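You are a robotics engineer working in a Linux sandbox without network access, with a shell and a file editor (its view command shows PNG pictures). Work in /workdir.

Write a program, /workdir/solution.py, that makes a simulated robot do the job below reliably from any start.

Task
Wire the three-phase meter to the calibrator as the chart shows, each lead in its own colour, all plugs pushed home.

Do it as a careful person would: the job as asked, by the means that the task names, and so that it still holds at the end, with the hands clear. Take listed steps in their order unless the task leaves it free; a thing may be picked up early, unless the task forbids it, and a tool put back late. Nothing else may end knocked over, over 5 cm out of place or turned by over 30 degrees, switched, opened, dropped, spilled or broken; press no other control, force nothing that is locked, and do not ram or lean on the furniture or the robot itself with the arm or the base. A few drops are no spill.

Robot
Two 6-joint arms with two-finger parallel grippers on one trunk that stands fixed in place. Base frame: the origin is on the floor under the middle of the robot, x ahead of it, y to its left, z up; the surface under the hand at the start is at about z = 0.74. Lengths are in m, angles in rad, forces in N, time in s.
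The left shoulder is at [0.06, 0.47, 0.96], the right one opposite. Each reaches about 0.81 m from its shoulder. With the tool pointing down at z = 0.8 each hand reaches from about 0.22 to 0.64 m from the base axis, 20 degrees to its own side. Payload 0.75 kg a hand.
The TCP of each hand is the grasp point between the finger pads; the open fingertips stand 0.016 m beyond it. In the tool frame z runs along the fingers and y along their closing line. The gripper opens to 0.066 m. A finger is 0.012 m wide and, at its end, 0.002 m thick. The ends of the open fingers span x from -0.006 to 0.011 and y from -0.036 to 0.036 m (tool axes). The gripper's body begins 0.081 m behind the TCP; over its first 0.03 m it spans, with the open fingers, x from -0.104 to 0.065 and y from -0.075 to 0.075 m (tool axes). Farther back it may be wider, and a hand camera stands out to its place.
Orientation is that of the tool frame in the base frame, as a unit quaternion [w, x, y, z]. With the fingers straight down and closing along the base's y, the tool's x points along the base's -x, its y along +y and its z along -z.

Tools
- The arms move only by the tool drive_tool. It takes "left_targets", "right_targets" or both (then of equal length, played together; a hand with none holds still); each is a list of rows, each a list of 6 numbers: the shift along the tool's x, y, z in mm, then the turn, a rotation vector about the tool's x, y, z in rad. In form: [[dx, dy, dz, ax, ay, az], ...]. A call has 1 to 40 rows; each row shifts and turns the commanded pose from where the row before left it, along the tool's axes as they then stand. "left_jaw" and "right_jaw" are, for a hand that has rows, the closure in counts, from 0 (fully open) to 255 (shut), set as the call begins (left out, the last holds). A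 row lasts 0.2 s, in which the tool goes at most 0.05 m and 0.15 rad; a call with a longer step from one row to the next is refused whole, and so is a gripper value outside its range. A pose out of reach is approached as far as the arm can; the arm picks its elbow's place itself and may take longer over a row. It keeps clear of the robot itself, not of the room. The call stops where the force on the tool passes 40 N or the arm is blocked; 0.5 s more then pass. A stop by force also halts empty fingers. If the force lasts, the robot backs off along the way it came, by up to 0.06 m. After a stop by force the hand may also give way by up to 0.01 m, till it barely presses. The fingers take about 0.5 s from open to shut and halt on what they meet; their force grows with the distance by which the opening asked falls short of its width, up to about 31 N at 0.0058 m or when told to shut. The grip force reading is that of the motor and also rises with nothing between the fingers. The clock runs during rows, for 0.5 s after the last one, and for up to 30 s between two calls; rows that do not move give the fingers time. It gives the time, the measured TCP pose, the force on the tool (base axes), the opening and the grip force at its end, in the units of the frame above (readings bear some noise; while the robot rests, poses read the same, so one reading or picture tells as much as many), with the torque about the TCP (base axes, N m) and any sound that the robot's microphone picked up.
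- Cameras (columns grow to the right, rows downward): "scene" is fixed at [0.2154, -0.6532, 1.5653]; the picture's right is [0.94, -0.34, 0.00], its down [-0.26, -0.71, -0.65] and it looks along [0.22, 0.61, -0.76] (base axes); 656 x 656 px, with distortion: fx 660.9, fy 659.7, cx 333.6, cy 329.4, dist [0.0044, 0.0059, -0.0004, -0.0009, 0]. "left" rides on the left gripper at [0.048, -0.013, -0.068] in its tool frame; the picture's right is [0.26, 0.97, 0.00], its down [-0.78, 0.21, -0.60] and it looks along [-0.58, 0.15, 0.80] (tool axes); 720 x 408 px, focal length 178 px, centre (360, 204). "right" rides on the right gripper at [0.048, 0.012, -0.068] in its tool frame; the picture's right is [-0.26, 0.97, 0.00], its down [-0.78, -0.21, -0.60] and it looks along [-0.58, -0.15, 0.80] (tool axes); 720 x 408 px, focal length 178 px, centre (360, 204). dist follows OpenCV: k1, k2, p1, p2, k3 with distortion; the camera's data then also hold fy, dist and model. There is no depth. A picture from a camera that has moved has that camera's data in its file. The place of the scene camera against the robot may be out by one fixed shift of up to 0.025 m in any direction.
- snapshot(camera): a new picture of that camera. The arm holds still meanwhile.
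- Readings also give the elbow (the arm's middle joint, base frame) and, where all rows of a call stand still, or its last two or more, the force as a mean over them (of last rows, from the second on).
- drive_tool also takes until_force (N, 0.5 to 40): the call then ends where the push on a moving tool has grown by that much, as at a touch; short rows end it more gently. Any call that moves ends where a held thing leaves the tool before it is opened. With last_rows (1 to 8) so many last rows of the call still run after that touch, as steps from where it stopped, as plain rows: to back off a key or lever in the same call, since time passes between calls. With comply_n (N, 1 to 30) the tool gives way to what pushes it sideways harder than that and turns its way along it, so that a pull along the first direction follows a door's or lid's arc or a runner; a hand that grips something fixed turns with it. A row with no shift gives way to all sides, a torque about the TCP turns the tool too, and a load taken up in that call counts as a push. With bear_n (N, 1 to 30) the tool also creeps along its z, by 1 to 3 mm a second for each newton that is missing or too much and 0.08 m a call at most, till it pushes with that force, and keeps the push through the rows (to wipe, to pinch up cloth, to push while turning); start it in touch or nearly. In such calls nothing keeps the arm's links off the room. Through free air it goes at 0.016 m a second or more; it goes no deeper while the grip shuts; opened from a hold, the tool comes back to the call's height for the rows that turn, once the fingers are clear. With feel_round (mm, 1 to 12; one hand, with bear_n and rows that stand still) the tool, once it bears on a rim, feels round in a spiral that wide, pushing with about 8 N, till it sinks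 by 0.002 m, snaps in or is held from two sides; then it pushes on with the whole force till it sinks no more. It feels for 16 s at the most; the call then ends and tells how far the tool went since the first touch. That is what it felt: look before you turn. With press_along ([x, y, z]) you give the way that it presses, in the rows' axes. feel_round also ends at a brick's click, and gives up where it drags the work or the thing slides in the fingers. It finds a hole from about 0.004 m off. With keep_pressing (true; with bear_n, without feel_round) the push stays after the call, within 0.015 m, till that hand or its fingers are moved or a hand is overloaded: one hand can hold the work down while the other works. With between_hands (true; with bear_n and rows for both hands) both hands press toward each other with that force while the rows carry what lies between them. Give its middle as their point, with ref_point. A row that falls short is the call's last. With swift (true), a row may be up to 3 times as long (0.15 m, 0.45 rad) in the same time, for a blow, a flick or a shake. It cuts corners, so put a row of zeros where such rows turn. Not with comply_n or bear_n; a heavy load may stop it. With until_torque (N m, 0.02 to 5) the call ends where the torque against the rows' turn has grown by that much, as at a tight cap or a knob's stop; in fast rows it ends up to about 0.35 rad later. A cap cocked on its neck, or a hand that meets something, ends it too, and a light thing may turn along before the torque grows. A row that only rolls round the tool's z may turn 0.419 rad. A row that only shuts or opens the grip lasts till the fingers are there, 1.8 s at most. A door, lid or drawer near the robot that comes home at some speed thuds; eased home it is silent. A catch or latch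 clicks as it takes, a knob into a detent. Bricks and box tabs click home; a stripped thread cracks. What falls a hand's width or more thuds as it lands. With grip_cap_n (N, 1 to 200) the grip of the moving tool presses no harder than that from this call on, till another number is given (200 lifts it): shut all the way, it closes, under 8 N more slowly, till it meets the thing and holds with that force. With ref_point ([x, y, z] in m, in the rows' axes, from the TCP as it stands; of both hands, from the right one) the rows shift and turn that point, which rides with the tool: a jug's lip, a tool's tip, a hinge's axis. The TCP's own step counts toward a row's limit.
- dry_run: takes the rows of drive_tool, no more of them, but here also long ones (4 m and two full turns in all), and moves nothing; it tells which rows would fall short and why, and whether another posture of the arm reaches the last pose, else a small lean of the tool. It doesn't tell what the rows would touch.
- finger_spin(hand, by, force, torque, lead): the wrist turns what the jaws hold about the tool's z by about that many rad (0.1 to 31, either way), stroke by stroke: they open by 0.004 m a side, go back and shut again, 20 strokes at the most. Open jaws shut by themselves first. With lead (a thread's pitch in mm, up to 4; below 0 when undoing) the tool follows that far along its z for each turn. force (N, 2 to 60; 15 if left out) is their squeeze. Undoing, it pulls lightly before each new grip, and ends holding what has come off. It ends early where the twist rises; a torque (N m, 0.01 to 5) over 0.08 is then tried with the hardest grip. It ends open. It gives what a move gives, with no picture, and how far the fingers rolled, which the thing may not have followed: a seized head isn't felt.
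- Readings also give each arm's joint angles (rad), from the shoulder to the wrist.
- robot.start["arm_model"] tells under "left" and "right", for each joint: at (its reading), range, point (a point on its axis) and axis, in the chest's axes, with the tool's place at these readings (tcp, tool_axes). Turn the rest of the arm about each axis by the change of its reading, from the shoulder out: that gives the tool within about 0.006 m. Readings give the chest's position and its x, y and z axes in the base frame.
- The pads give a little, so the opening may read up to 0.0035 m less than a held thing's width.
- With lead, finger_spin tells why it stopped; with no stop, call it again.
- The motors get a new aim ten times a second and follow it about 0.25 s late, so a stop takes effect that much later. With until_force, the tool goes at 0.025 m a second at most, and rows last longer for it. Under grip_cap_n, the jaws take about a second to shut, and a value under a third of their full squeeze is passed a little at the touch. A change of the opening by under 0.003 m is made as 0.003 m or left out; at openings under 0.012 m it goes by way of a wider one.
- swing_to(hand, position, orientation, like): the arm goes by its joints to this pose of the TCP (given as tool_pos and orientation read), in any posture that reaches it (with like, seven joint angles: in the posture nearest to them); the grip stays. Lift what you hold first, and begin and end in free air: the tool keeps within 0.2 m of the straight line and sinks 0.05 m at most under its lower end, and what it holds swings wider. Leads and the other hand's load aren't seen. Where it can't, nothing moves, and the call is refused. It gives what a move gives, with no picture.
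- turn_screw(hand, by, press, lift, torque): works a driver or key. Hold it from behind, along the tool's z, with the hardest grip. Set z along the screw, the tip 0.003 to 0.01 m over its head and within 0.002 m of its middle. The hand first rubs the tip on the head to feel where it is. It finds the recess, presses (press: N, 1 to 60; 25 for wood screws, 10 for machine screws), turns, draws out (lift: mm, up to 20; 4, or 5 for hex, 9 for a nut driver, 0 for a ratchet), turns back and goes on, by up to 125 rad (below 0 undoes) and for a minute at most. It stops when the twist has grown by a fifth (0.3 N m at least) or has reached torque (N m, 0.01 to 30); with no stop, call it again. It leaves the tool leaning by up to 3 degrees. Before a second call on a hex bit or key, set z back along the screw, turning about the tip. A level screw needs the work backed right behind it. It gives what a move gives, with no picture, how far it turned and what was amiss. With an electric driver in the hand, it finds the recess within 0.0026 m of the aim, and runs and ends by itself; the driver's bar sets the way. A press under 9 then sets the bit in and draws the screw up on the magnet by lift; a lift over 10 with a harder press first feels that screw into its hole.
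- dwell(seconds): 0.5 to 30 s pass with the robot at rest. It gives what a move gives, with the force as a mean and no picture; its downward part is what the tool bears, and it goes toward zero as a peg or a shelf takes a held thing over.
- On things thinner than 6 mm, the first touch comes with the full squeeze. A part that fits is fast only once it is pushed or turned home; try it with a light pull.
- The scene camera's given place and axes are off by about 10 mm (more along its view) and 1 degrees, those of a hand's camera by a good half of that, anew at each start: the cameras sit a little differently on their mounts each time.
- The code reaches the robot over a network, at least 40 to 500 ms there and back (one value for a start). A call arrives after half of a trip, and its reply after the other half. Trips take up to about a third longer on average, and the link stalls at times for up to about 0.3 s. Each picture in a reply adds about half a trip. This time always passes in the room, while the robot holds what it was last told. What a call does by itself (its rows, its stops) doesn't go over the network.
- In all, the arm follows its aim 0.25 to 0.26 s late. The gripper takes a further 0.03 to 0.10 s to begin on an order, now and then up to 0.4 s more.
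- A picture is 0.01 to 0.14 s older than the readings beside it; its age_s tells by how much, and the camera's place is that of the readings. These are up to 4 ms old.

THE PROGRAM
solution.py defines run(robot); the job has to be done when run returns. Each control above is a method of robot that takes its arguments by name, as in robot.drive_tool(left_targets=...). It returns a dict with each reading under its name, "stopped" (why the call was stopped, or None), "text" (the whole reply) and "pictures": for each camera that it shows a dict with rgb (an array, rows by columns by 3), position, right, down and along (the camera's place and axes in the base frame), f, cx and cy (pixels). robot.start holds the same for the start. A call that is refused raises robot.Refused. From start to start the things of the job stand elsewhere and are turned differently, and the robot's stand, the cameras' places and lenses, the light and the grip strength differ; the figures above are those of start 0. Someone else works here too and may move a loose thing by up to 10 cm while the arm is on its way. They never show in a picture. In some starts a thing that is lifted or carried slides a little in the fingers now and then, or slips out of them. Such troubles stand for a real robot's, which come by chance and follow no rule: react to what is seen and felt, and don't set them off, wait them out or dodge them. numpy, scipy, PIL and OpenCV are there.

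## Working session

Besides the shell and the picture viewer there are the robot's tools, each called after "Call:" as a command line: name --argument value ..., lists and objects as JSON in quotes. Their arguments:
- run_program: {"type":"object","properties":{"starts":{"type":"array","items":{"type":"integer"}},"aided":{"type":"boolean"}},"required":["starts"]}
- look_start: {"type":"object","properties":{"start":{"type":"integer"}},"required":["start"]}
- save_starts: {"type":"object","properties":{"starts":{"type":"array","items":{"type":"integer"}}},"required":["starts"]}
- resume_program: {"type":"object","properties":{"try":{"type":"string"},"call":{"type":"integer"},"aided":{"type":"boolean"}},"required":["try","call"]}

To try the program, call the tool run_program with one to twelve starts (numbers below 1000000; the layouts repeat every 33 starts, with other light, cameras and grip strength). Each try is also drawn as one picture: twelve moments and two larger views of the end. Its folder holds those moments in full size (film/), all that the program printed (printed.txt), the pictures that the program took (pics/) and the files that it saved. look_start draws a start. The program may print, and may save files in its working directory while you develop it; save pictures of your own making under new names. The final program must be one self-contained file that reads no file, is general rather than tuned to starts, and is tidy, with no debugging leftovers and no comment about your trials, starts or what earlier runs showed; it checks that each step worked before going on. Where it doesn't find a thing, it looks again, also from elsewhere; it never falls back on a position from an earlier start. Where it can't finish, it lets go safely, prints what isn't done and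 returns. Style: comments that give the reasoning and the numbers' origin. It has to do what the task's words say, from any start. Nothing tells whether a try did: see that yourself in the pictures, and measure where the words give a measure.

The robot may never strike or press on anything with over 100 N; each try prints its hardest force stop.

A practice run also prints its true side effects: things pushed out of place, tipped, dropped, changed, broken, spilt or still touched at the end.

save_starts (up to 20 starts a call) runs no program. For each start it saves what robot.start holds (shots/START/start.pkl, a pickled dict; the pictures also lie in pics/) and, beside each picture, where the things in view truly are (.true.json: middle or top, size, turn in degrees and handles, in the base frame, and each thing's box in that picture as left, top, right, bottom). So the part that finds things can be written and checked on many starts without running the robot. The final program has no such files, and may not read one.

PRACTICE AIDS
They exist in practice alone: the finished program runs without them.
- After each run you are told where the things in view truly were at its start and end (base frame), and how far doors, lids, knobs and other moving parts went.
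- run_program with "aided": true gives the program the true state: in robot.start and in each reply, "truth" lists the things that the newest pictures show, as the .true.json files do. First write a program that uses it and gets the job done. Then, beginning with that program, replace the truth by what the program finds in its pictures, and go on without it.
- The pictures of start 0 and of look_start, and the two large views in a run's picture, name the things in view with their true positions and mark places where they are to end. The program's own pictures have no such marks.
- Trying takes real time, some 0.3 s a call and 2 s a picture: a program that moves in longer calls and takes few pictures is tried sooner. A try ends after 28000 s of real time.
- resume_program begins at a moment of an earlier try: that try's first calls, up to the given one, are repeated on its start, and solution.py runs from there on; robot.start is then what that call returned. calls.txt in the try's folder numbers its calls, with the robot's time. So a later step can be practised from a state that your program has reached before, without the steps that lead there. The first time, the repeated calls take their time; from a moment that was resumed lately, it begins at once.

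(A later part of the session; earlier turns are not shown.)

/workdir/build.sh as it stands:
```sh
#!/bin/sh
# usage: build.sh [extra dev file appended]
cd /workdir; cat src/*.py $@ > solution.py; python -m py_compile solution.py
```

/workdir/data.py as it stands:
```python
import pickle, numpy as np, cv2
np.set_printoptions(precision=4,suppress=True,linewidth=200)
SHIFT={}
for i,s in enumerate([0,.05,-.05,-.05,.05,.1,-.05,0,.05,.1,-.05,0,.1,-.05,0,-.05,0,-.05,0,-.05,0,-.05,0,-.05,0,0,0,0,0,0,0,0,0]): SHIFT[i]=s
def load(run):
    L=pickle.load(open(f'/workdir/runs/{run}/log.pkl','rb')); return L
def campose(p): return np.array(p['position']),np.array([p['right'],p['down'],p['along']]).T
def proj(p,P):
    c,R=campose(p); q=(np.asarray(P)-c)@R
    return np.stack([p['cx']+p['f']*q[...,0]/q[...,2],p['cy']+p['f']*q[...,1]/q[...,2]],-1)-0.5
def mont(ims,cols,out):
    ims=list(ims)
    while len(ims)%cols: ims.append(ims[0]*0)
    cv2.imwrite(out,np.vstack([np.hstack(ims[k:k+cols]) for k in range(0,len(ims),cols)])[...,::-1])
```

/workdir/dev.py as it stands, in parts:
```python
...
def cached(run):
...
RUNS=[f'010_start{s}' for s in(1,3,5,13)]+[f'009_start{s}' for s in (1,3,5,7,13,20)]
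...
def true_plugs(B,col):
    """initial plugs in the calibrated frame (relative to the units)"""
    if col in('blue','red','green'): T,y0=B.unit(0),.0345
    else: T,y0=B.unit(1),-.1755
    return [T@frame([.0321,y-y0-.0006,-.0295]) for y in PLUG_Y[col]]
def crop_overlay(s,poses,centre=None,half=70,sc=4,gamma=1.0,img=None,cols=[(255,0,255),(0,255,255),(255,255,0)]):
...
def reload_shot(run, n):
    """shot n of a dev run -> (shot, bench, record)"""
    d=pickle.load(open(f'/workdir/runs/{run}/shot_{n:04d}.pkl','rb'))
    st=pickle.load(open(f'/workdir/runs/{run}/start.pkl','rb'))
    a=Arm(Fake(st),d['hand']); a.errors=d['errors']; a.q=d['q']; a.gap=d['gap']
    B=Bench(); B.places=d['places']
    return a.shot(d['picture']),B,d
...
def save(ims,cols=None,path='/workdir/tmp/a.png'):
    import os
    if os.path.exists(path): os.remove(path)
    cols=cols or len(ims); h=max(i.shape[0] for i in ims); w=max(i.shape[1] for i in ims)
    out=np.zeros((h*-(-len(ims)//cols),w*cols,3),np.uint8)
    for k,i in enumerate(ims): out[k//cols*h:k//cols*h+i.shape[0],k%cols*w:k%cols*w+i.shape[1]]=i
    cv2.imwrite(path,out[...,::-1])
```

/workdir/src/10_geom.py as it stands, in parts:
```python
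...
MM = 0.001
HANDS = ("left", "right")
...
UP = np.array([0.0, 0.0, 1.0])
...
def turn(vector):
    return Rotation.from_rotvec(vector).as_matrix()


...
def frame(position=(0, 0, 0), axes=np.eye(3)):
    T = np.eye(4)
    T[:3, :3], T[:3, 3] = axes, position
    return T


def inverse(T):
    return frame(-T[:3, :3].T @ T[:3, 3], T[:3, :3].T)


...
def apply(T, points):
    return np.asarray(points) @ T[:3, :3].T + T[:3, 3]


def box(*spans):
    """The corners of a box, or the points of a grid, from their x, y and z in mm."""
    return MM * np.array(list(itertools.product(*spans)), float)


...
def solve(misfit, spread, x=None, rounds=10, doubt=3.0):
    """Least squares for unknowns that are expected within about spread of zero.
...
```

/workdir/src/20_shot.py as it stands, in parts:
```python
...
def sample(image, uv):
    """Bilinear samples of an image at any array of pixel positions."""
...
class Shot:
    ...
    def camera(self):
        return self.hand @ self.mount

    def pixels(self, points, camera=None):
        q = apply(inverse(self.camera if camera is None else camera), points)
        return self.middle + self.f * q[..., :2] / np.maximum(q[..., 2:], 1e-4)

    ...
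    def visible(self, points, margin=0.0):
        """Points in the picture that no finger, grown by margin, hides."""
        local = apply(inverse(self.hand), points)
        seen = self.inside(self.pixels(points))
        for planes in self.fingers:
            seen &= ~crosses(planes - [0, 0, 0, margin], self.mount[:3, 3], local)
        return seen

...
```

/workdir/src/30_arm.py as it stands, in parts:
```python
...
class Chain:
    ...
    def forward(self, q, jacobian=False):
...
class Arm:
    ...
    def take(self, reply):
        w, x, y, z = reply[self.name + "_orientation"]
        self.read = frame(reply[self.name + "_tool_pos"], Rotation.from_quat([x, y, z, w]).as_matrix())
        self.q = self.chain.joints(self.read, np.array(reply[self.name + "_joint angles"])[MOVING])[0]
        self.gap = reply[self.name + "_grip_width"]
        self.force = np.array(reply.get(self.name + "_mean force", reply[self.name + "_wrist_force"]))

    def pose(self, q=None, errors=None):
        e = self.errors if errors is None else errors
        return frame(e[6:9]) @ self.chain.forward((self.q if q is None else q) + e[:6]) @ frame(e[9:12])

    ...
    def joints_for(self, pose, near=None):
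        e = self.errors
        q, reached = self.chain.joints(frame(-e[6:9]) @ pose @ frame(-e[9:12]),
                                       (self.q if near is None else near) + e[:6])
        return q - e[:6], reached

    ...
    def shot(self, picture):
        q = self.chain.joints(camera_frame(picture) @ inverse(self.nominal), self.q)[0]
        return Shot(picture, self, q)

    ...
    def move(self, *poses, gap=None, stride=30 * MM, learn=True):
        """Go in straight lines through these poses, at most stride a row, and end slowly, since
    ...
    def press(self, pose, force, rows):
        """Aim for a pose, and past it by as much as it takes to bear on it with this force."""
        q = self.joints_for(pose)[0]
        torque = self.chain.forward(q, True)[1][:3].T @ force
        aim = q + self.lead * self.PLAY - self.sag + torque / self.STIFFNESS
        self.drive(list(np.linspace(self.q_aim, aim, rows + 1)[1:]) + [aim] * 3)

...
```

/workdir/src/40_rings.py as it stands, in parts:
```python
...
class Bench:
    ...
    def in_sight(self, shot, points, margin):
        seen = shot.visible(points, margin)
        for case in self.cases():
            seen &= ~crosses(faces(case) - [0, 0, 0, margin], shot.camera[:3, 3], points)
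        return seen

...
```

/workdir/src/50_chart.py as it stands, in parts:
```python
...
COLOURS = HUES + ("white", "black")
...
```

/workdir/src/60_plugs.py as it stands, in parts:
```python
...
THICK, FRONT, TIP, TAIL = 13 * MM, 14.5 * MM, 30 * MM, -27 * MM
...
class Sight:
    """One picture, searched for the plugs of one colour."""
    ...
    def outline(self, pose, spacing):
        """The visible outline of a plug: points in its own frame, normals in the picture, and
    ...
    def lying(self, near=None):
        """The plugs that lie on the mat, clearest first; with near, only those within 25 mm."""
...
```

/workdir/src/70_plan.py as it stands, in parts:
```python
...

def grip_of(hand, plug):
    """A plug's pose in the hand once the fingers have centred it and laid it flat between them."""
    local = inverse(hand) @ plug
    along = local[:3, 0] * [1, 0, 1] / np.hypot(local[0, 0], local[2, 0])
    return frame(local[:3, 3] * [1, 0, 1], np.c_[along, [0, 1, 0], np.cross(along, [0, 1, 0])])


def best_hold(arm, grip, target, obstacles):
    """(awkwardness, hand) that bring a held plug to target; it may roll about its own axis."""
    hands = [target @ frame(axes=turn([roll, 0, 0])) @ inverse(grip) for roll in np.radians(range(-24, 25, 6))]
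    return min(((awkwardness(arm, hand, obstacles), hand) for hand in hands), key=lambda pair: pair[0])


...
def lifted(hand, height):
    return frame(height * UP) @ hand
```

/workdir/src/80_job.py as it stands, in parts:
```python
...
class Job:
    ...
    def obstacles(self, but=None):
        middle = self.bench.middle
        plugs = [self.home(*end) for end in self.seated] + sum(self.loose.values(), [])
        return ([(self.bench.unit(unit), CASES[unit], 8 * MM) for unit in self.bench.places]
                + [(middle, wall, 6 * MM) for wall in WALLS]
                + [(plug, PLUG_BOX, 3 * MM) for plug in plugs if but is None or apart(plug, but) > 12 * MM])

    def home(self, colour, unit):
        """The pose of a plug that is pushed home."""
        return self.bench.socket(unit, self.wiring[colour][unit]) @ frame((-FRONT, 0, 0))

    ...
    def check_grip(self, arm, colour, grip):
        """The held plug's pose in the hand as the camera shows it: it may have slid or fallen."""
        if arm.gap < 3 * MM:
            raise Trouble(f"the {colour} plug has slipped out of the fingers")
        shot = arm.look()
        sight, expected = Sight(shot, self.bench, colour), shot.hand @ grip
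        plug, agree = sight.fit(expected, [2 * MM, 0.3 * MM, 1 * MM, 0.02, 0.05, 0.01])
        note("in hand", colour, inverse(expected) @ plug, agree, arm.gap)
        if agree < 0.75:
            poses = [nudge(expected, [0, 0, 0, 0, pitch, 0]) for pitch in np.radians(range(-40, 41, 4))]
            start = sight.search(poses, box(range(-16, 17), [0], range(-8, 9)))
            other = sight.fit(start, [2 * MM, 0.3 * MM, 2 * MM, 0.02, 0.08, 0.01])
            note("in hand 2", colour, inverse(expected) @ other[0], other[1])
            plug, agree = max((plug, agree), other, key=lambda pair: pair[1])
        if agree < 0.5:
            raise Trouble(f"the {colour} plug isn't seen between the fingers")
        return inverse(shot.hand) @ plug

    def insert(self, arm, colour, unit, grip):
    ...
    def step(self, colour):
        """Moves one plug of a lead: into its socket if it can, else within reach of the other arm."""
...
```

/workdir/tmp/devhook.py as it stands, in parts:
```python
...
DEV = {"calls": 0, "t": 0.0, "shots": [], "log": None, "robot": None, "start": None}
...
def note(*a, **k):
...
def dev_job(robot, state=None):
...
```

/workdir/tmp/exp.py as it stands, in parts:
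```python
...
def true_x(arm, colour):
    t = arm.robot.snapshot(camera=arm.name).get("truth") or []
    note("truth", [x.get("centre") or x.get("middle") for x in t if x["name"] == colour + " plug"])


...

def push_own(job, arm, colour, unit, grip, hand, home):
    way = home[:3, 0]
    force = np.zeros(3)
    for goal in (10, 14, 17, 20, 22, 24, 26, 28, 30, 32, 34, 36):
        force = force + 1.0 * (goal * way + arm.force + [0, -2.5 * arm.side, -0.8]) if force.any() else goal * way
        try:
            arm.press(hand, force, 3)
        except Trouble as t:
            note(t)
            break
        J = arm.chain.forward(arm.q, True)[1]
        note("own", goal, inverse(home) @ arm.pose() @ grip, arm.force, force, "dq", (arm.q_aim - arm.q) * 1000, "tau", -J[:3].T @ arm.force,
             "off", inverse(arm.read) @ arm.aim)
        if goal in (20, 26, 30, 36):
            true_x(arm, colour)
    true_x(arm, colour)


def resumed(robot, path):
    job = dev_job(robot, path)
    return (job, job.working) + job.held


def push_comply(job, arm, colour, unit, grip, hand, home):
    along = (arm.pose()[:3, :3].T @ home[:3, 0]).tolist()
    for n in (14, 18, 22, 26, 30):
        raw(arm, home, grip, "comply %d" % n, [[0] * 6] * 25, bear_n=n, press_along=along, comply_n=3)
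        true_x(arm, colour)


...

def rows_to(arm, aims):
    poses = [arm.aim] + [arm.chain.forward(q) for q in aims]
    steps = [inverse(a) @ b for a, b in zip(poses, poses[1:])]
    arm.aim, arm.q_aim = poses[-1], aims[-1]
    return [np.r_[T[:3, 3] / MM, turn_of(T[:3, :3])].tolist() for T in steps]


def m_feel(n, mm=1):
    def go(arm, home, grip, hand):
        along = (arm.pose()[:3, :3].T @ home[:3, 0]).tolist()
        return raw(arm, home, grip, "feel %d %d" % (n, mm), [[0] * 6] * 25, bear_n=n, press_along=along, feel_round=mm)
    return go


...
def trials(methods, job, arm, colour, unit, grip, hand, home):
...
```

View /workdir/tmp/a.png

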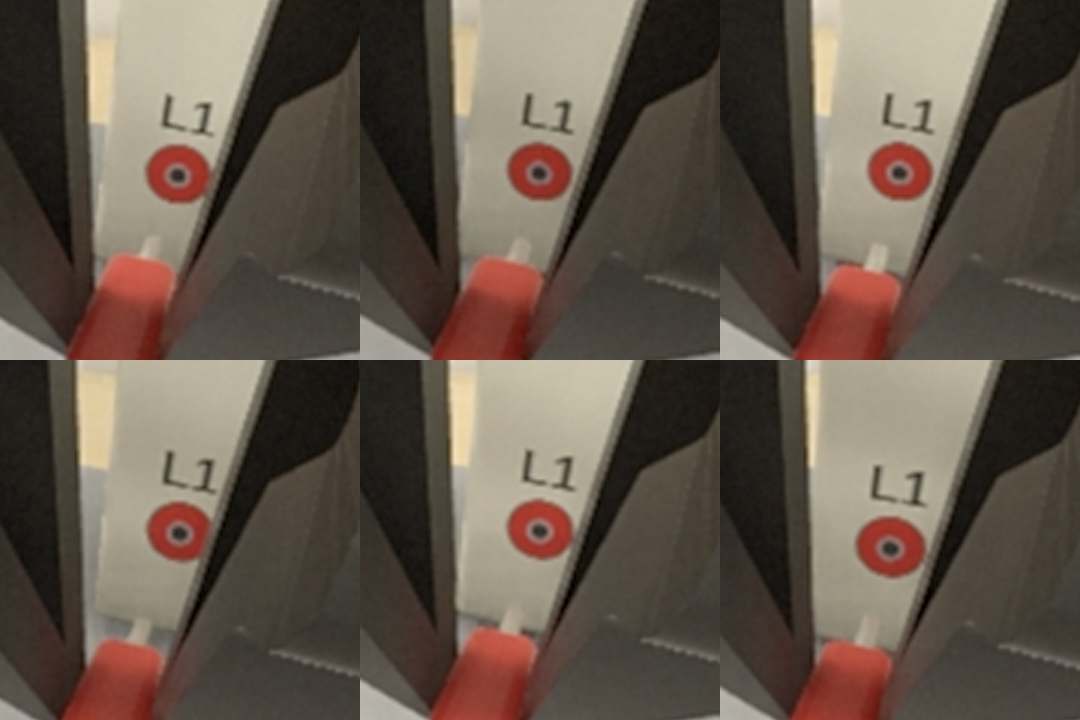

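```bash
cd /workdir
cat >> tmp/exp.py <<'E'


KJ = np.array([79., 220, 220, 60, 75, 75])
DATA = []


def m_low(dz, dy=0.0, tmax=8.6):
    def go(arm, home, grip, hand):
        way, side = home[:3, 0], -arm.side * home[:3, 1]
        hand = frame(-3 * MM * way + dz * MM * UP + dy * MM * home[:3, 1]) @ hand
        q = arm.joints_for(hand)[0]
        J = arm.chain.forward(q, True)[1]
        fix, trace = np.zeros(6), []
        for n in (5, 5, 8, 11, 14, 16, 18, 20, 22, 24, 26, 28, 30):
            lateral = max((abs(J[:3, 0] @ way) * n - tmax) / abs(J[:3, 0] @ side), 2.5)
            aim = q - arm.sag + J[:3].T @ (n * way + lateral * side) / KJ + fix
            r = arm.robot.drive_tool(**{arm.name + "_targets": rows_to(arm, list(np.linspace(arm.q_aim, aim, 3)[1:]) + [aim] * 3)})
            arm.take(r)
            DATA.append((arm.q_aim - arm.q, -arm.chain.forward(arm.q, True)[1].T @ np.r_[arm.force, r[arm.name + "_wrist_torque"]]))
            miss = hand[:3, 3] - arm.pose()[:3, 3]
            trace.append("%.0f/%.0f/%.0f@%.1f,%.1f,%.1f" % (*-arm.force, *(inverse(home) @ arm.pose() @ grip)[:3, 3] * 1000))
            if r["stopped"] or "snap" in r["text"]:
                break
            fix += np.linalg.solve(J, np.r_[0.7 * (miss - way * (miss @ way)), 0, 0, 0])
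        note("low", dz, *trace, inverse(home) @ arm.pose() @ grip, r["stopped"])
        np.save("data.npy", DATA)
        return r
    return go
E
cat > tmp/run2.py <<'E'


def run(robot):
    try:
        trials([m_low(-1.5), m_low(-3), m_low(-4.5), m_low(-3, 1)],
               *resumed(robot, "/workdir/runs/016_start0/state_0148.pkl"))
    except Exception:
        note(traceback.format_exc()[-200:])
E
./build.sh tmp/devhook.py tmp/exp.py tmp/run2.py
```

```text
(no output)
```

Call:
resume_program --try "016_start0" --call 148 --aided true

```text
start 0: the program ran to its end; ended at 385 s after 88 calls; force stops 0; side effects: cal red lead a is still touched; picture: runs/024_start0/film.png
truly, at the start (base frame, m): red lead middle [0.433, 0.241, 0.751]; red plug middle [0.559, 0.255, 0.754], turned -90.0 degrees; red plug middle [0.559, 0.227, 0.754], turned -90.0 degrees; yellow lead middle [0.434, -0.325, 0.751]; yellow plug middle [0.56, -0.311, 0.754], turned -90.0 degrees; yellow plug middle [0.56, -0.339, 0.754], turned -90.0 degrees; blue lead middle [0.433, 0.297, 0.751]; blue plug middle [0.559, 0.311, 0.754], turned -90.0 degrees; blue plug middle [0.559, 0.283, 0.754], turned -90.0 degrees; black lead middle [0.434, -0.437, 0.751]; black plug middle [0.56, -0.423, 0.754], turned -90.0 degrees; black plug middle [0.56, -0.451, 0.754], turned -90.0 degrees; green lead middle [0.433, 0.185, 0.751]; green plug middle [0.559, 0.199, 0.754], turned -90.0 degrees; green plug middle [0.559, 0.171, 0.754], turned -90.0 degrees; white lead middle [0.434, -0.381, 0.751]
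truly, at the end (base frame, m): red lead middle [0.358, 0.125, 0.76]; red plug middle [0.501, 0.116, 0.787], turned -89.0 degrees; red plug middle [0.42, 0.022, 0.754], turned -127.0 degrees; yellow lead middle [0.434, -0.325, 0.751]; yellow plug middle [0.56, -0.311, 0.754], turned -90.0 degrees; yellow plug middle [0.56, -0.339, 0.754], turned -90.0 degrees; blue lead middle [0.433, 0.297, 0.751]; blue plug middle [0.559, 0.283, 0.754], turned -90.0 degrees; black lead middle [0.434, -0.437, 0.751]; black plug middle [0.56, -0.423, 0.754], turned -90.0 degrees; black plug middle [0.56, -0.451, 0.754], turned -90.0 degrees; green lead middle [0.344, -0.002, 0.755]; green plug middle [0.508, -0.012, 0.783], turned -91.0 degrees; green plug middle [0.393, -0.034, 0.756], turned -76.0 degrees; white lead middle [0.434, -0.381, 0.751]; white plug middle [0.56, -0.367, 0.754], turned -90.0 degrees
```

```bash
cd /workdir && grep -v "TEXT" runs/024_start0/note.txt | cut -c1-420; python -c "
import numpy as np
D=np.load('runs/024_start0/data.npy')
for j in range(6):
    k,c=np.polyfit(D[:,1,j],D[:,0,j],1); print(j,'K %.0f off %.1f mrad, range %.2f, res %.1f mrad'%(1/k,c*1e3,np.ptp(D[:,1,j]),1e3*np.std(D[:,0,j]-k*D[:,1,j]-c)))
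"
```

```text
160 280s low -1.5 10/-7/1@-7.5,-0.4,-1.2 6/-4/3@-6.8,-0.5,-1.4 8/-3/4@-5.3,-0.4,-1.2 11/-2/6@-4.3,-0.7,-1.7 13/-3/7@-3.4,0.0,-1.6 15/-3/4@-2.5,-0.4,-1.6 15/-2/5@-2.0,-0.4,-1.7 19/-4/6@-1.9,-0.1,-1.8 18/-1/5@-1.6,-0.1,-1.8 19/-1/6@-0.7,-0.3,-1.8 18/1/9@0.1,-0.2,-1.7 19/1/10@3.4,0.1,-1.0 <3.4 0.1 -1.0 | -1.0 -0.8 -0.5> None
160 280s ==> SNAP tau1 7.2
161 280s truth [[0.513, 0.115, 0.785], [0.419, 0.021, 0.754]]
164 284s in hand red <0.5 0.2 -1.1 | -0.1 0.3 -0.5> 1 0.0119
170 291s enter <-9.4 0.0 -1.3 | 0.2 0.1 0.3> [-7.35  4.75  1.65]
183 312s low -3 12/-8/-2@-7.0,-0.1,-1.7 9/-6/-0@-6.2,-0.1,-1.4 12/-6/-1@-4.3,-0.5,-1.8 16/-6/-4@-3.8,-0.5,-2.1 20/-7/-4@-3.6,-0.4,-2.1 22/-7/-5@-3.4,-0.4,-2.1 22/-6/-4@-1.9,-0.2,-2.4 23/-6/-4@-1.8,-0.3,-2.5 25/-6/-4@-1.5,-0.4,-2.6 25/-4/-1@-0.9,-0.1,-2.7 26/-4/-3@0.5,-0.2,-3.0 27/-4/-1@0.8,-0.1,-3.0 24/-2/4@5.1,0.4,-2.2 <5.1 0.4 -2.2 | -1.4 -1.2 0.0> None
183 312s ==> SNAP tau1 7.5
184 312s truth [[0.514, 0.116, 0.785], [0.419, 0.021, 0.754]]
187 317s in hand red <0.0 0.1 -0.6 | -0.3 -0.9 -0.3> 1 0.0119
193 324s enter <-11.9 -1.3 1.1 | -0.2 0.3 0.1> [-7.25  3.63  1.37]
203 340s low -4.5 13/-6/-2@-11.7,-5.1,-0.4 13/-5/-4@-11.3,-5.9,-0.8 14/-2/-7@-11.1,-6.2,-3.2 12/1/-5@-11.2,-5.9,-5.4 12/4/-2@-11.1,-5.6,-5.5 12/6/-1@-10.9,-5.3,-5.9 10/9/2@-10.9,-4.6,-6.0 12/9/4@-10.9,-4.0,-5.9 10/13/6@-10.7,-3.2,-5.8 11/14/7@-11.2,-2.8,-5.1 <-11.2 -2.8 -5.1 | -2.1 -1.6 -3.5> stopped in row 4 (left hand): the arm was blocked; the commanded pose is now the measured one
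203 340s ==> no tau1 9.8
204 340s truth [[0.497, 0.112, 0.783], [0.42, 0.021, 0.754]]
207 344s in hand red <-1.0 -0.1 0.7 | -0.2 -4.4 -0.1> 0.9885 0.0119
213 352s enter <-12.3 -3.2 0.7 | -0.1 0.8 -0.0> [-9.5   4.61  2.48]
226 373s low -3 12/-5/-1@-11.9,-4.9,0.2 13/-3/-6@-11.8,-6.0,-0.6 12/-0/-5@-11.5,-6.3,-3.8 10/4/-4@-11.3,-5.9,-4.6 10/7/-0@-11.3,-5.2,-4.8 7/11/3@-11.3,-4.4,-4.7 5/12/7@-6.4,2.3,-3.5 8/11/9@-6.4,2.5,-3.2 9/10/9@-6.1,2.6,-2.9 14/8/8@-5.7,2.5,-2.2 18/7/7@-5.1,2.4,-0.6 23/3/6@-4.2,2.1,1.0 29/-2/3@-4.0,1.9,1.1 <-4.0 1.9 1.1 | -1.9 -1.6 -2.0> None
226 373s ==> no tau1 9.5
227 373s truth [[0.504, 0.117, 0.788], [0.42, 0.022, 0.754]]
230 377s in hand red <-1.4 -0.0 -1.0 | -0.5 4.8 -0.6> 1 0.0119
236 385s enter <-8.5 0.8 -0.6 | -0.1 0.3 -0.2> [-4.56  2.8  -0.63]
0 K 77 off -3.7 mrad, range 9.50, res 4.3 mrad
1 K 495 off -2.9 mrad, range 9.54, res 11.0 mrad
2 K 230 off -4.7 mrad, range 8.52, res 5.3 mrad
3 K 53 off 3.5 mrad, range 2.74, res 3.6 mrad
4 K 129 off 2.5 mrad, range 4.97, res 7.2 mrad
5 K 29 off -1.9 mrad, range 0.51, res 4.4 mrad
```

```bash
cd /workdir && cat > tmp/t.py <<'E'
import sys,re; sys.path.insert(0,'/workdir')
from dev import *
np.set_printoptions(precision=1,suppress=True,linewidth=200)
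def P(t):
    v=[float(x) for x in t.replace('|',' ').split()]; return frame(np.array(v[:3])*MM,turn(np.radians(v[3:])))
def tr(d,col,near):
    c=[np.array(x['centre']) for x in d['truth'] if x['name']==col+' plug']
    return min(c,key=lambda p:np.linalg.norm(p-near)) if c else None
ims=[]
for st in (0,1,3,5):
    run=f'015_start{st}'; L=open(f'runs/{run}/note.txt').read().split('\n')
    for l in L:
        m=re.match(r'(\d+) \S+ close (\w+) <(.*?)>',l)
        if m:
            s,B,d=reload_shot(run,int(m[1])); pl=P(m[3]); c=apply(pl,[1.5*MM,0,0]); off0=tr(d,m[2],c)-c
        m=re.match(r'(\d+) \S+ shut \S+ <(.*?)>',l)
        if m: grip=P(m[2])
        m=re.match(r'(\d+) \S+ in hand (\w+) <(.*?)>',l)
        if m:
            s,B,d=reload_shot(run,int(m[1])); e=s.hand@grip; f=e@P(m[3])
            t=tr(d,m[2],e[:3,3])
            if st==0 and not ims: print([x for x in d['truth'] if x['name']==m[2]+' plug'][0])
            print(run,m[1],d['hand'][0],m[2],'off',off0*1000,'truth-prior',(t-off0-apply(e,[1.5*MM,0,0]))*1000,'truth-fit',(t-off0-apply(f,[1.5*MM,0,0]))*1000)
            if len(ims)<4 and int(m[1]) in (98,142,171,128): ims.append(crop_overlay(s,[e,f],half=50,sc=5,gamma=.8))
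save(ims,2)
E
python tmp/t.py
```

```text
{'name': 'green plug', 'centre': [0.558, 0.196, 0.754], 'size': [0.013, 0.013, 0.059], 'yaw': -70.0, 'tilt': 90, 'foot_top_z': [0.748, 0.761]}
015_start0 79 l green off [-1.2 -0.9  2.9] truth-prior [ 0.1 -0.7  1.3] truth-fit [-2.7  0.6  2.5]
{'name': 'green plug', 'centre': [0.434, -0.012, 0.808], 'size': [0.013, 0.013, 0.059], 'yaw': -90.0, 'tilt': 91, 'foot_top_z': [0.799, 0.817]}
015_start0 98 l green off [-1.3 -1.6  3.3] truth-prior [-0.9  0.6  1.3] truth-fit [-3.7  0.5  2.3]
015_start0 123 l red off [-1.  -1.5  3.2] truth-prior [ 0.3 -0.2  0.2] truth-fit [-2.7 -0.5  1.2]
015_start0 142 l red off [-0.8 -1.3  3.2] truth-prior [1.4 0.3 0.1] truth-fit [-2.9 -0.2  1.7]
015_start0 171 r red off [-1.2 -1.6  2.8] truth-prior [0.9 0.9 1.7] truth-fit [-2.   1.7  0.3]
015_start1 78 l green off [ 5.4  1.5 -2.2] truth-prior [ 2.  -2.4 -0.1] truth-fit [-0.4 -1.2  1.1]
015_start3 79 l green off [-1.2  3.3 -1.1] truth-prior [ 2.1 -1.3  2. ] truth-fit [ 0.2 -0.4  2.5]
015_start3 98 l green off [-1.2  2.9 -0.7] truth-prior [1.8 0.9 1.6] truth-fit [-0.6  0.7  2.1]
015_start3 122 l red off [-0.4  2.8 -0.8] truth-prior [ 1.4 -1.2  1. ] truth-fit [-0.7 -0.2  1.8]
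015_start3 141 l red off [-1.   3.5 -0.8] truth-prior [ 0.9 -0.8  0.5] truth-fit [-1.1 -1.   1.5]
015_start3 170 r red off [-0.2  2.6 -0.9] truth-prior [1.2 0.1 1.5] truth-fit [-1.1  0.6  1. ]
015_start5 80 l green off [ 0.  -0.1 -2.9] truth-prior [0.3 0.8 1.4] truth-fit [-1.7  0.4  2.4]
015_start5 99 l green off [-0.1 -0.1 -2.2] truth-prior [1.  0.3 1.7] truth-fit [-1.   0.1  1.8]
015_start5 128 r green off [-1.8 -0.1 -1.8] truth-prior [0.9 0.5 2.3] truth-fit [-1.8  0.8  2.7]
015_start5 157 l red off [-0.3 -0.6 -2.2] truth-prior [0.6 2.1 0.9] truth-fit [-0.8  2.2  1.2]
```

View /workdir/tmp/a.png

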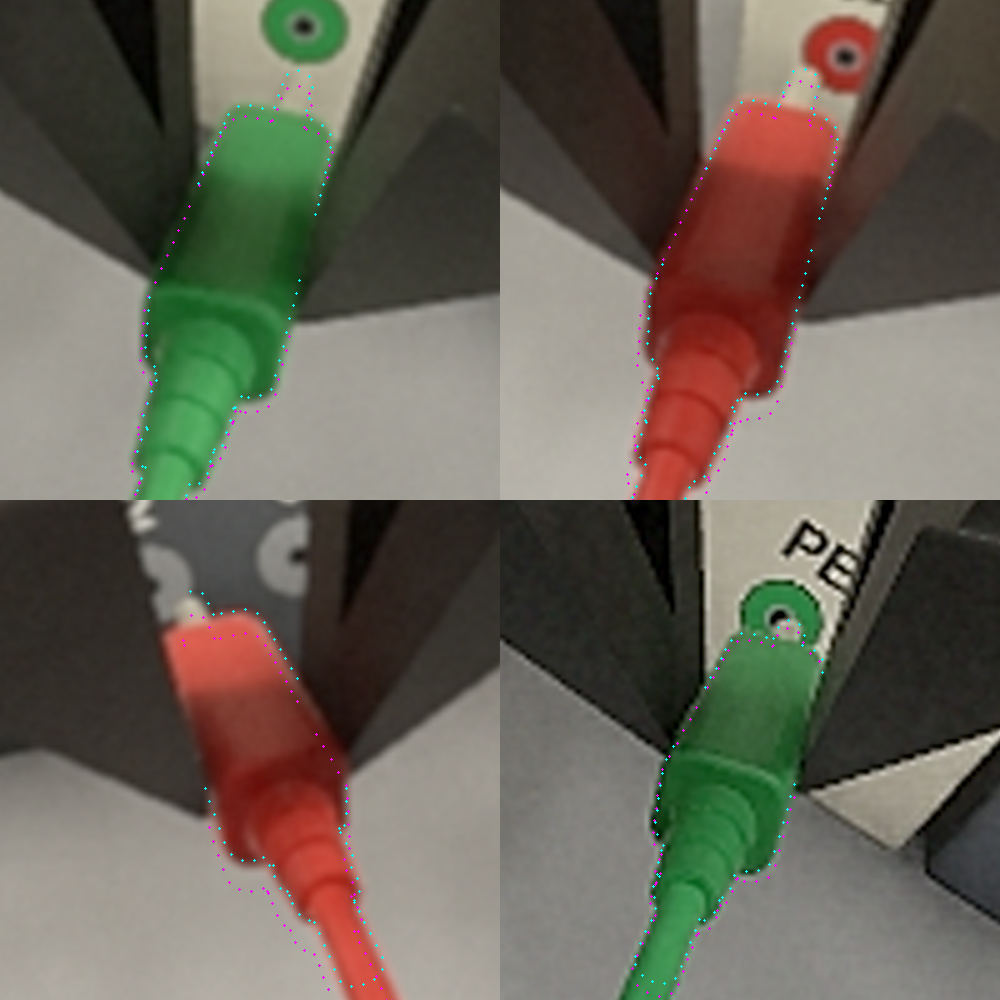

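```bash
cd /workdir && python - <<'E'
p='/workdir/src/70_plan.py'
s=open(p).read()
old=s[s.index("def grip_of"):s.index("def best_hold")]
new='''def grip_of(hand, plug):
    """A plug's pose in the hand once the fingers have slid it to their middle and turned it flat
    between them. Rolled onto an edge by that, it stands higher."""
    sine = abs(hand[2, 1])
    local = inverse(hand) @ lifted(plug, THICK / 2 * (sine + np.sqrt(1 - sine ** 2) - 1))
    level = hand[:3, :3].T @ (hand[:3, 1] * [1, 1, 0])
    along = local[:3, 0] * [1, 0, 1] / np.hypot(local[0, 0], local[2, 0])
    return frame(local[:3, 3] - level * local[1, 3] / level[1], np.c_[along, [0, 1, 0], np.cross(along, [0, 1, 0])])


'''
s=s.replace(old,new); open(p,'w').write(s)
p='/workdir/src/80_job.py'
s=open(p).read()
s=s.replace("[2 * MM, 0.3 * MM, 1 * MM, 0.02, 0.05, 0.01])","[1.5 * MM, 0.2 * MM, 0.05 * MM, 0.01, 0.002, 0.005])")
open(p,'w').write(s)
p='/workdir/tmp/exp.py'
s=open(p).read()
s=s.replace('''note("truth", [x.get("centre") or x.get("middle") for x in t if x["name"] == colour + " plug"])''','''note("truth", [(x["centre"], x["yaw"], x["tilt"]) for x in t if x["name"] == colour + " plug" and x["centre"][2] > 0.77])''')
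s=s[:s.index("def push_own")]+s[s.index("def resumed"):s.index("def push_comply")]+s[s.index("def rows_to"):s.index("def m_feel")]+'''
KJ = np.array([77., 230, 230, 55, 90, 30])


def m_wig(roll=0.0, twist=0.0, tmax=8.6, levels=(8, 12, 15, 18, 21, 24, 27, 30), sign=1):
    def go(arm, home, grip, hand):
        way, side = home[:3, 0], -arm.side * home[:3, 1]
        hand = frame(-3 * MM * way) @ hand
        pivot = frame(apply(home, [FRONT + 3 * MM, 0, 0]), home[:3, :3])
        q = arm.joints_for(hand)[0]
        J = arm.chain.forward(q, True)[1]
        sway = [arm.joints_for(pivot @ frame(axes=turn([roll * np.sin(a), twist * np.sin(a), twist * np.cos(a)])) @ inverse(pivot) @ hand)[0] - q
                for a in np.arange(8) * np.pi / 2] if roll or twist else []
        fix, trace = np.zeros(3), []
        for n in levels:
            lateral = max((abs(J[:3, 0] @ way) * n - tmax) / abs(J[:3, 0] @ side), 0)
            want = sign * (n * way + lateral * side)
            aim = q - arm.sag + J[:3].T @ (want + fix) / KJ
            aims = list(np.linspace(arm.q_aim, aim, 3 if sign > 0 else 5)[1:]) + [aim + d for d in sway] + [aim] * 2
            r = arm.robot.drive_tool(**{arm.name + "_targets": rows_to(arm, aims)})
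            arm.take(r)
            trace.append("%d:%.0f/%.0f/%.0f@%.1f,%.1f,%.1f" % (n, *-arm.force, *(inverse(home) @ arm.pose() @ grip)[:3, 3] * 1000))
            if r["stopped"] or "snap" in r["text"] or (hand - arm.pose())[:3, 3] @ way > 12 * MM:
                break
            fix += 0.3 * (want + arm.force)
        note("wig", roll, twist, *trace, r["stopped"])
        return r
    return go


def trials(methods, job, arm, colour, unit, grip, hand, home):
    way = home[:3, 0]
    for method in methods:
        true_x(arm, colour)
        r = method(arm, home, grip, hand)
        note("==>", "SNAP" if "snap" in r["text"] else "no")
        true_x(arm, colour)
        if r["stopped"]:
            arm.aim, arm.q_aim = arm.read, arm.q
        if method is methods[-1]:
            return
        arm.press(hand, 0 * way, 6)
        m_wig(roll=0.1, sign=-1)(arm, home, grip, hand)
        arm.move(frame(-50 * MM * way) @ hand, learn=False)
        grip = job.check_grip(arm, colour, grip)
        hand = best_hold(arm, grip, home, job.obstacles())[1]
        for distance in (42, 36, 30, 25, 20):
            arm.move(frame(-distance * MM * way) @ hand, stride=5 * MM)
        arm.press(frame(-9 * MM * way) @ hand, 3 * way, 5)
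        note("enter", inverse(home) @ arm.pose() @ grip, arm.force)
'''
open(p,'w').write(s)
E
cat > tmp/run2.py <<'E'


def run(robot):
    job = dev_job(robot, "/workdir/runs/015_start0/state_0127.pkl")
    DEV["push"] = lambda *a: trials([m_wig(), m_wig(roll=0.1), m_wig(twist=0.015), m_wig(roll=0.05), m_wig(twist=0.025), m_wig()], *a)
    try:
        job.step("red")
    except Exception:
        note(traceback.format_exc()[-300:])
E
./build.sh tmp/devhook.py tmp/exp.py tmp/run2.py
```

```text
(no output)
```

Call:
resume_program --try "015_start0" --call 127 --aided true

```text
start 0: the program ran to its end; ended at 419 s after 116 calls; force stops 0; side effects: cal red lead a is still touched; picture: runs/025_start0/film.png
truly, at the start (base frame, m): red lead middle [0.433, 0.241, 0.751]; red plug middle [0.559, 0.255, 0.754], turned -90.0 degrees; red plug middle [0.559, 0.227, 0.754], turned -90.0 degrees; yellow lead middle [0.434, -0.325, 0.751]; yellow plug middle [0.56, -0.311, 0.754], turned -90.0 degrees; yellow plug middle [0.56, -0.339, 0.754], turned -90.0 degrees; blue lead middle [0.433, 0.297, 0.751]; blue plug middle [0.559, 0.311, 0.754], turned -90.0 degrees; blue plug middle [0.559, 0.283, 0.754], turned -90.0 degrees; black lead middle [0.434, -0.437, 0.751]; black plug middle [0.56, -0.423, 0.754], turned -90.0 degrees; black plug middle [0.56, -0.451, 0.754], turned -90.0 degrees; green lead middle [0.433, 0.185, 0.751]; green plug middle [0.559, 0.199, 0.754], turned -90.0 degrees; green plug middle [0.559, 0.171, 0.754], turned -90.0 degrees; white lead middle [0.434, -0.381, 0.751]
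truly, at the end (base frame, m): red lead middle [0.365, 0.124, 0.759]; red plug middle [0.515, 0.116, 0.784], turned -91.0 degrees; red plug middle [0.421, 0.022, 0.754], turned -123.0 degrees; yellow lead middle [0.434, -0.325, 0.751]; yellow plug middle [0.56, -0.311, 0.754], turned -90.0 degrees; yellow plug middle [0.56, -0.339, 0.754], turned -90.0 degrees; blue lead middle [0.434, 0.297, 0.751]; blue plug middle [0.56, 0.311, 0.754], turned -90.0 degrees; blue plug middle [0.56, 0.283, 0.754], turned -90.0 degrees; black lead middle [0.434, -0.437, 0.751]; black plug middle [0.56, -0.423, 0.754], turned -90.0 degrees; black plug middle [0.56, -0.451, 0.754], turned -90.0 degrees; green lead middle [0.345, -0.002, 0.755]; green plug middle [0.508, -0.012, 0.783], turned -91.0 degrees; green plug middle [0.395, -0.034, 0.756], turned -75.0 degrees; white lead middle [0.434, -0.381, 0.751]
```

```bash
cd /workdir && grep -v "TEXT\|glide\|check" runs/025_start0/note.txt | sed -n '/shut/,$p' | cut -c1-300
```

```text
139 246s shut 0.0119 <1.5 0.0 14.0 | -0.0 -157.0 -0.0>
142 252s in hand red <0.9 -0.0 -0.0 | 0.2 0.0 -0.2> 0.8256 0.0119
148 261s enter <-11.3 -0.8 -0.8 | 0.1 0.5 0.3> [-7.64  4.84  2.39] tilt/roll [-23.    -0.21] 0.06374
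149 261s truth [([0.501, 0.115, 0.784], -90.0, 91)]
154 268s wig 0 0 8:8/-1/4@-6.3,-0.6,-0.8 12:11/0/4@-5.5,-0.6,-1.0 15:14/-0/3@-4.5,-0.4,-0.9 18:16/1/4@-3.4,0.0,-1.0 21:16/3/4@1.0,0.1,-0.3 None
154 268s ==> SNAP
155 268s truth [([0.513, 0.116, 0.784], -91.0, 90)]
158 277s wig 0.1 0 8:2/-6/0@-13.1,-1.6,-1.6 12:2/-3/1@-34.3,-15.1,-10.8 None
160 279s in hand red <0.2 -0.2 0.0 | 0.1 -0.0 0.7> 0.8778 0.0119
166 286s enter <-12.0 -0.7 -2.3 | 0.1 0.6 -0.3> [-5.52  2.52 -0.88]
167 286s truth [([0.5, 0.115, 0.782], -90.0, 93)]
171 298s wig 0.1 0 8:7/1/7@-5.1,0.3,-0.9 12:12/1/4@-2.9,-0.2,-1.0 15:11/2/4@-1.1,-0.3,-1.3 18:12/5/6@1.9,-0.1,-0.4 None
171 298s ==> SNAP
172 298s truth [([0.513, 0.116, 0.784], -91.0, 90)]
174 304s wig 0.1 0 8:3/-2/-1@-21.8,-14.2,-1.8 None
176 306s in hand red <-0.4 0.1 0.0 | 0.1 -0.1 0.6> 0.8495 0.0119
182 313s enter <-15.3 -2.6 -0.6 | 0.1 0.9 -0.0> [-10.15   5.15   2.05]
183 313s truth [([0.496, 0.113, 0.784], -90.0, 94)]
191 337s wig 0 0.015 8:19/-5/-2@-14.8,-3.5,-0.7 12:19/-5/-3@-14.5,-4.2,-1.9 15:20/-3/-2@-14.5,-3.5,-2.1 18:21/-1/-1@-14.3,-3.4,-2.1 21:24/-1/-2@-13.8,-3.3,-2.5 24:26/-0/-0@-13.5,-3.2,-2.9 27:26/-0/2@-13.4,-3.2,-2.6 30:28/-2/2@-13.3,-3.6,-2.6 None
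191 337s ==> no
192 337s truth [([0.498, 0.112, 0.783], -91.0, 97)]
194 343s wig 0.1 0 8:2/-2/-0@-20.3,-12.1,-3.4 None
196 345s in hand red <-0.9 0.2 0.0 | 0.1 -0.0 0.3> 0.7444 0.0119
196 345s in hand 2 red <-0.3 0.4 -0.7 | 0.6 -8.7 -0.3> 0.9462
202 353s enter <-13.7 -1.8 -0.7 | 0.3 0.5 -0.2> [-11.49   6.37   3.31]
203 353s truth [([0.497, 0.113, 0.785], -90.0, 89)]
210 374s wig 0.05 0 8:12/-2/6@-6.7,0.6,-4.0 12:8/3/7@-2.5,0.4,-2.9 15:12/2/5@-1.3,0.4,-3.0 18:15/3/4@-0.6,0.2,-3.1 21:19/1/2@-0.0,0.2,-3.1 24:22/2/3@0.7,0.2,-3.3 27:19/2/5@5.1,0.5,-2.1 None
210 374s ==> SNAP
211 374s truth [([0.515, 0.116, 0.784], -91.0, 90)]
213 380s wig 0.1 0 8:3/-3/-1@-19.8,-14.1,-1.1 None
215 382s in hand red <-1.6 0.0 -0.0 | 0.2 -0.0 -0.1> 0.9684 0.0119
221 389s enter <-9.9 0.7 -1.2 | 0.2 -0.1 -0.1> [-4.84  3.05 -0.68]
222 389s truth [([0.501, 0.116, 0.784], -91.0, 89)]
224 395s wig 0 0.025 8:8/-1/2@-1.1,0.6,-1.7 12:4/5/3@3.6,0.7,-1.7 None
224 395s ==> SNAP
225 395s truth [([0.515, 0.116, 0.784], -91.0, 90)]
227 401s wig 0.1 0 8:4/-2/-0@-21.0,-12.0,-3.4 None
229 403s in hand red <-0.1 -0.0 -0.0 | 0.1 0.0 -0.4> 0.9896 0.0119
235 410s enter <-9.0 0.2 -0.8 | 0.3 0.5 0.2> [-6.2   3.99 -0.44]
236 410s truth [([0.502, 0.116, 0.785], -90.0, 88)]
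242 419s wig 0 0 8:9/-2/5@-4.4,0.4,-1.1 12:10/1/5@-2.9,0.7,-1.0 15:13/1/4@-2.6,0.4,-1.4 18:16/1/3@-1.2,0.6,-1.3 21:18/1/3@-0.6,0.5,-1.5 24:18/3/5@4.0,0.6,-1.6 None
242 419s ==> SNAP
243 419s truth [([0.515, 0.116, 0.784], -91.0, 89)]
```

```bash
cd /workdir
cat > tmp/t.py <<'E'
import sys,re; sys.path.insert(0,'/workdir')
from dev import *
np.set_printoptions(precision=1,suppress=True,linewidth=200)
ims=[]
for run,ns in (('015_start1',(59,61)),('015_start5',(61,63))):
    for n in ns:
        s,B,d=reload_shot(run,n); S_=Sight(s,B,'black'); L=S_.lying()
        print(run,n,[(p[:3,3]*1000).round() for p in L],np.round(S_.agree,2))
        for p in L:
            if p[1,3]>-0.3 or p[0,3]<0.54: ims.append(crop_overlay(s,[p],half=60,sc=3,gamma=.8))
save(ims)
E
python tmp/t.py
```

```text
015_start1 59 [array([ 549., -402.,  756.]), array([ 549., -374.,  757.])] [1. 1.]
015_start1 61 [array([ 549., -375.,  757.]), array([ 549., -403.,  756.])] [1. 1.]
015_start5 61 [array([ 559., -323.,  757.]), array([ 559., -350.,  757.])] [1. 1.]
015_start5 63 [array([ 559., -323.,  757.]), array([ 559., -351.,  757.])] [1. 1.]Traceback (most recent call last):
  File "/workdir/tmp/t.py", line 11, in <module>
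    save(ims)
    ~~~~^^^^^
  File "/workdir/dev.py", line 69, in save
    cols=cols or len(ims); h=max(i.shape[0] for i in ims); w=max(i.shape[1] for i in ims)
                             ~~~^^^^^^^^^^^^^^^^^^^^^^^^^
ValueError: max() iterable argument is empty
```

View /workdir/tmp/a.png

```text
The path /workdir/tmp/a.png does not exist. Please provide a valid path.
```

```bash
cd /workdir && sed -i "s/('015_start1',(59,61)),('015_start5',(61,63))/('015_start1',(54,56)),('015_start5',(56,58))/; s/if p\[1,3\]>-0.3 or p\[0,3\]<0.54: //" tmp/t.py && python tmp/t.py
```

```text
015_start1 54 [] []
015_start1 56 [array([559., 261., 757.])] [0.8]
015_start5 56 [] []
015_start5 58 [array([562., 427., 757.])] [0.8]
```

View /workdir/tmp/a.png

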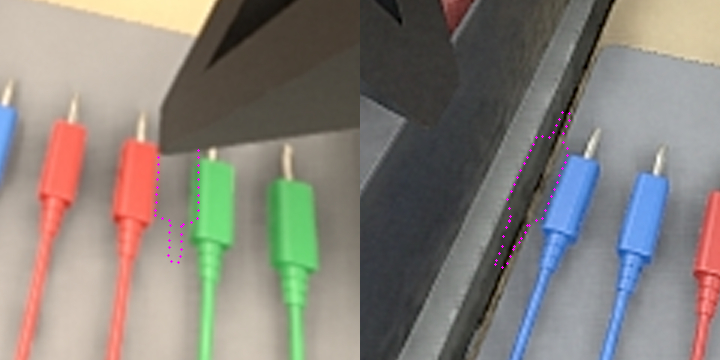

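```bash
cd /workdir && cat > tmp/t.py <<'E'
import sys,re; sys.path.insert(0,'/workdir')
from dev import *
R={c:[] for c in COLOURS}
def core(S_,p):
    c=apply(p,box(range(-24,13,2),(-1.5,0,1.5),[0])); c=c[S_.shot.visible(c,.5*MM)]
    return np.percentile(sample(S_.paint,S_.shot.pixels(c)),25) if len(c)>8 else np.nan
for run in RUNS:
    arms,shots,B=cached(run)
    for h in HANDS:
        for s in shots[h]:
            if s.name in('leads0','leads1','top','pre'):
                for c in COLOURS:
                    if (c in('red','green','blue'))!=(h=='left'): continue
                    try: S_=Sight(s,B,c)
                    except Trouble: continue
                    for p in true_plugs(B,c):
                        if S_.outline(p,2)[2]>0.85 and np.linalg.norm(p[:3,3]-s.camera[:3,3])<.26 and B.in_sight(s,p[None,:3,3],MM)[0]: R[c].append(core(S_,p))
for c in R: print(c,len(R[c]),np.nanpercentile(R[c],[0,5,25,50]).round(2))
for run,n in (('015_start1',56),('015_start5',58)):
    s,B,d=reload_shot(run,n); S_=Sight(s,B,'black'); print([core(S_,p) for p in S_.lying()], s.camera[:3,3])
E
OMP_NUM_THREADS=1 python tmp/t.py
```

```text
red 69 [0.86 0.88 0.92 0.95]
yellow 63 [0.88 0.91 0.94 0.97]
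green 63 [0.81 0.83 0.85 0.88]
blue 63 [0.81 0.84 0.87 0.94]
white 70 [0.39 0.49 0.76 0.92]
black 65 [0.44 0.59 0.94 1.25]
[np.float32(0.50482786)] [0.4702 0.3139 0.9544]
[np.float32(1.5799062)] [0.4826 0.3661 0.9476]
```

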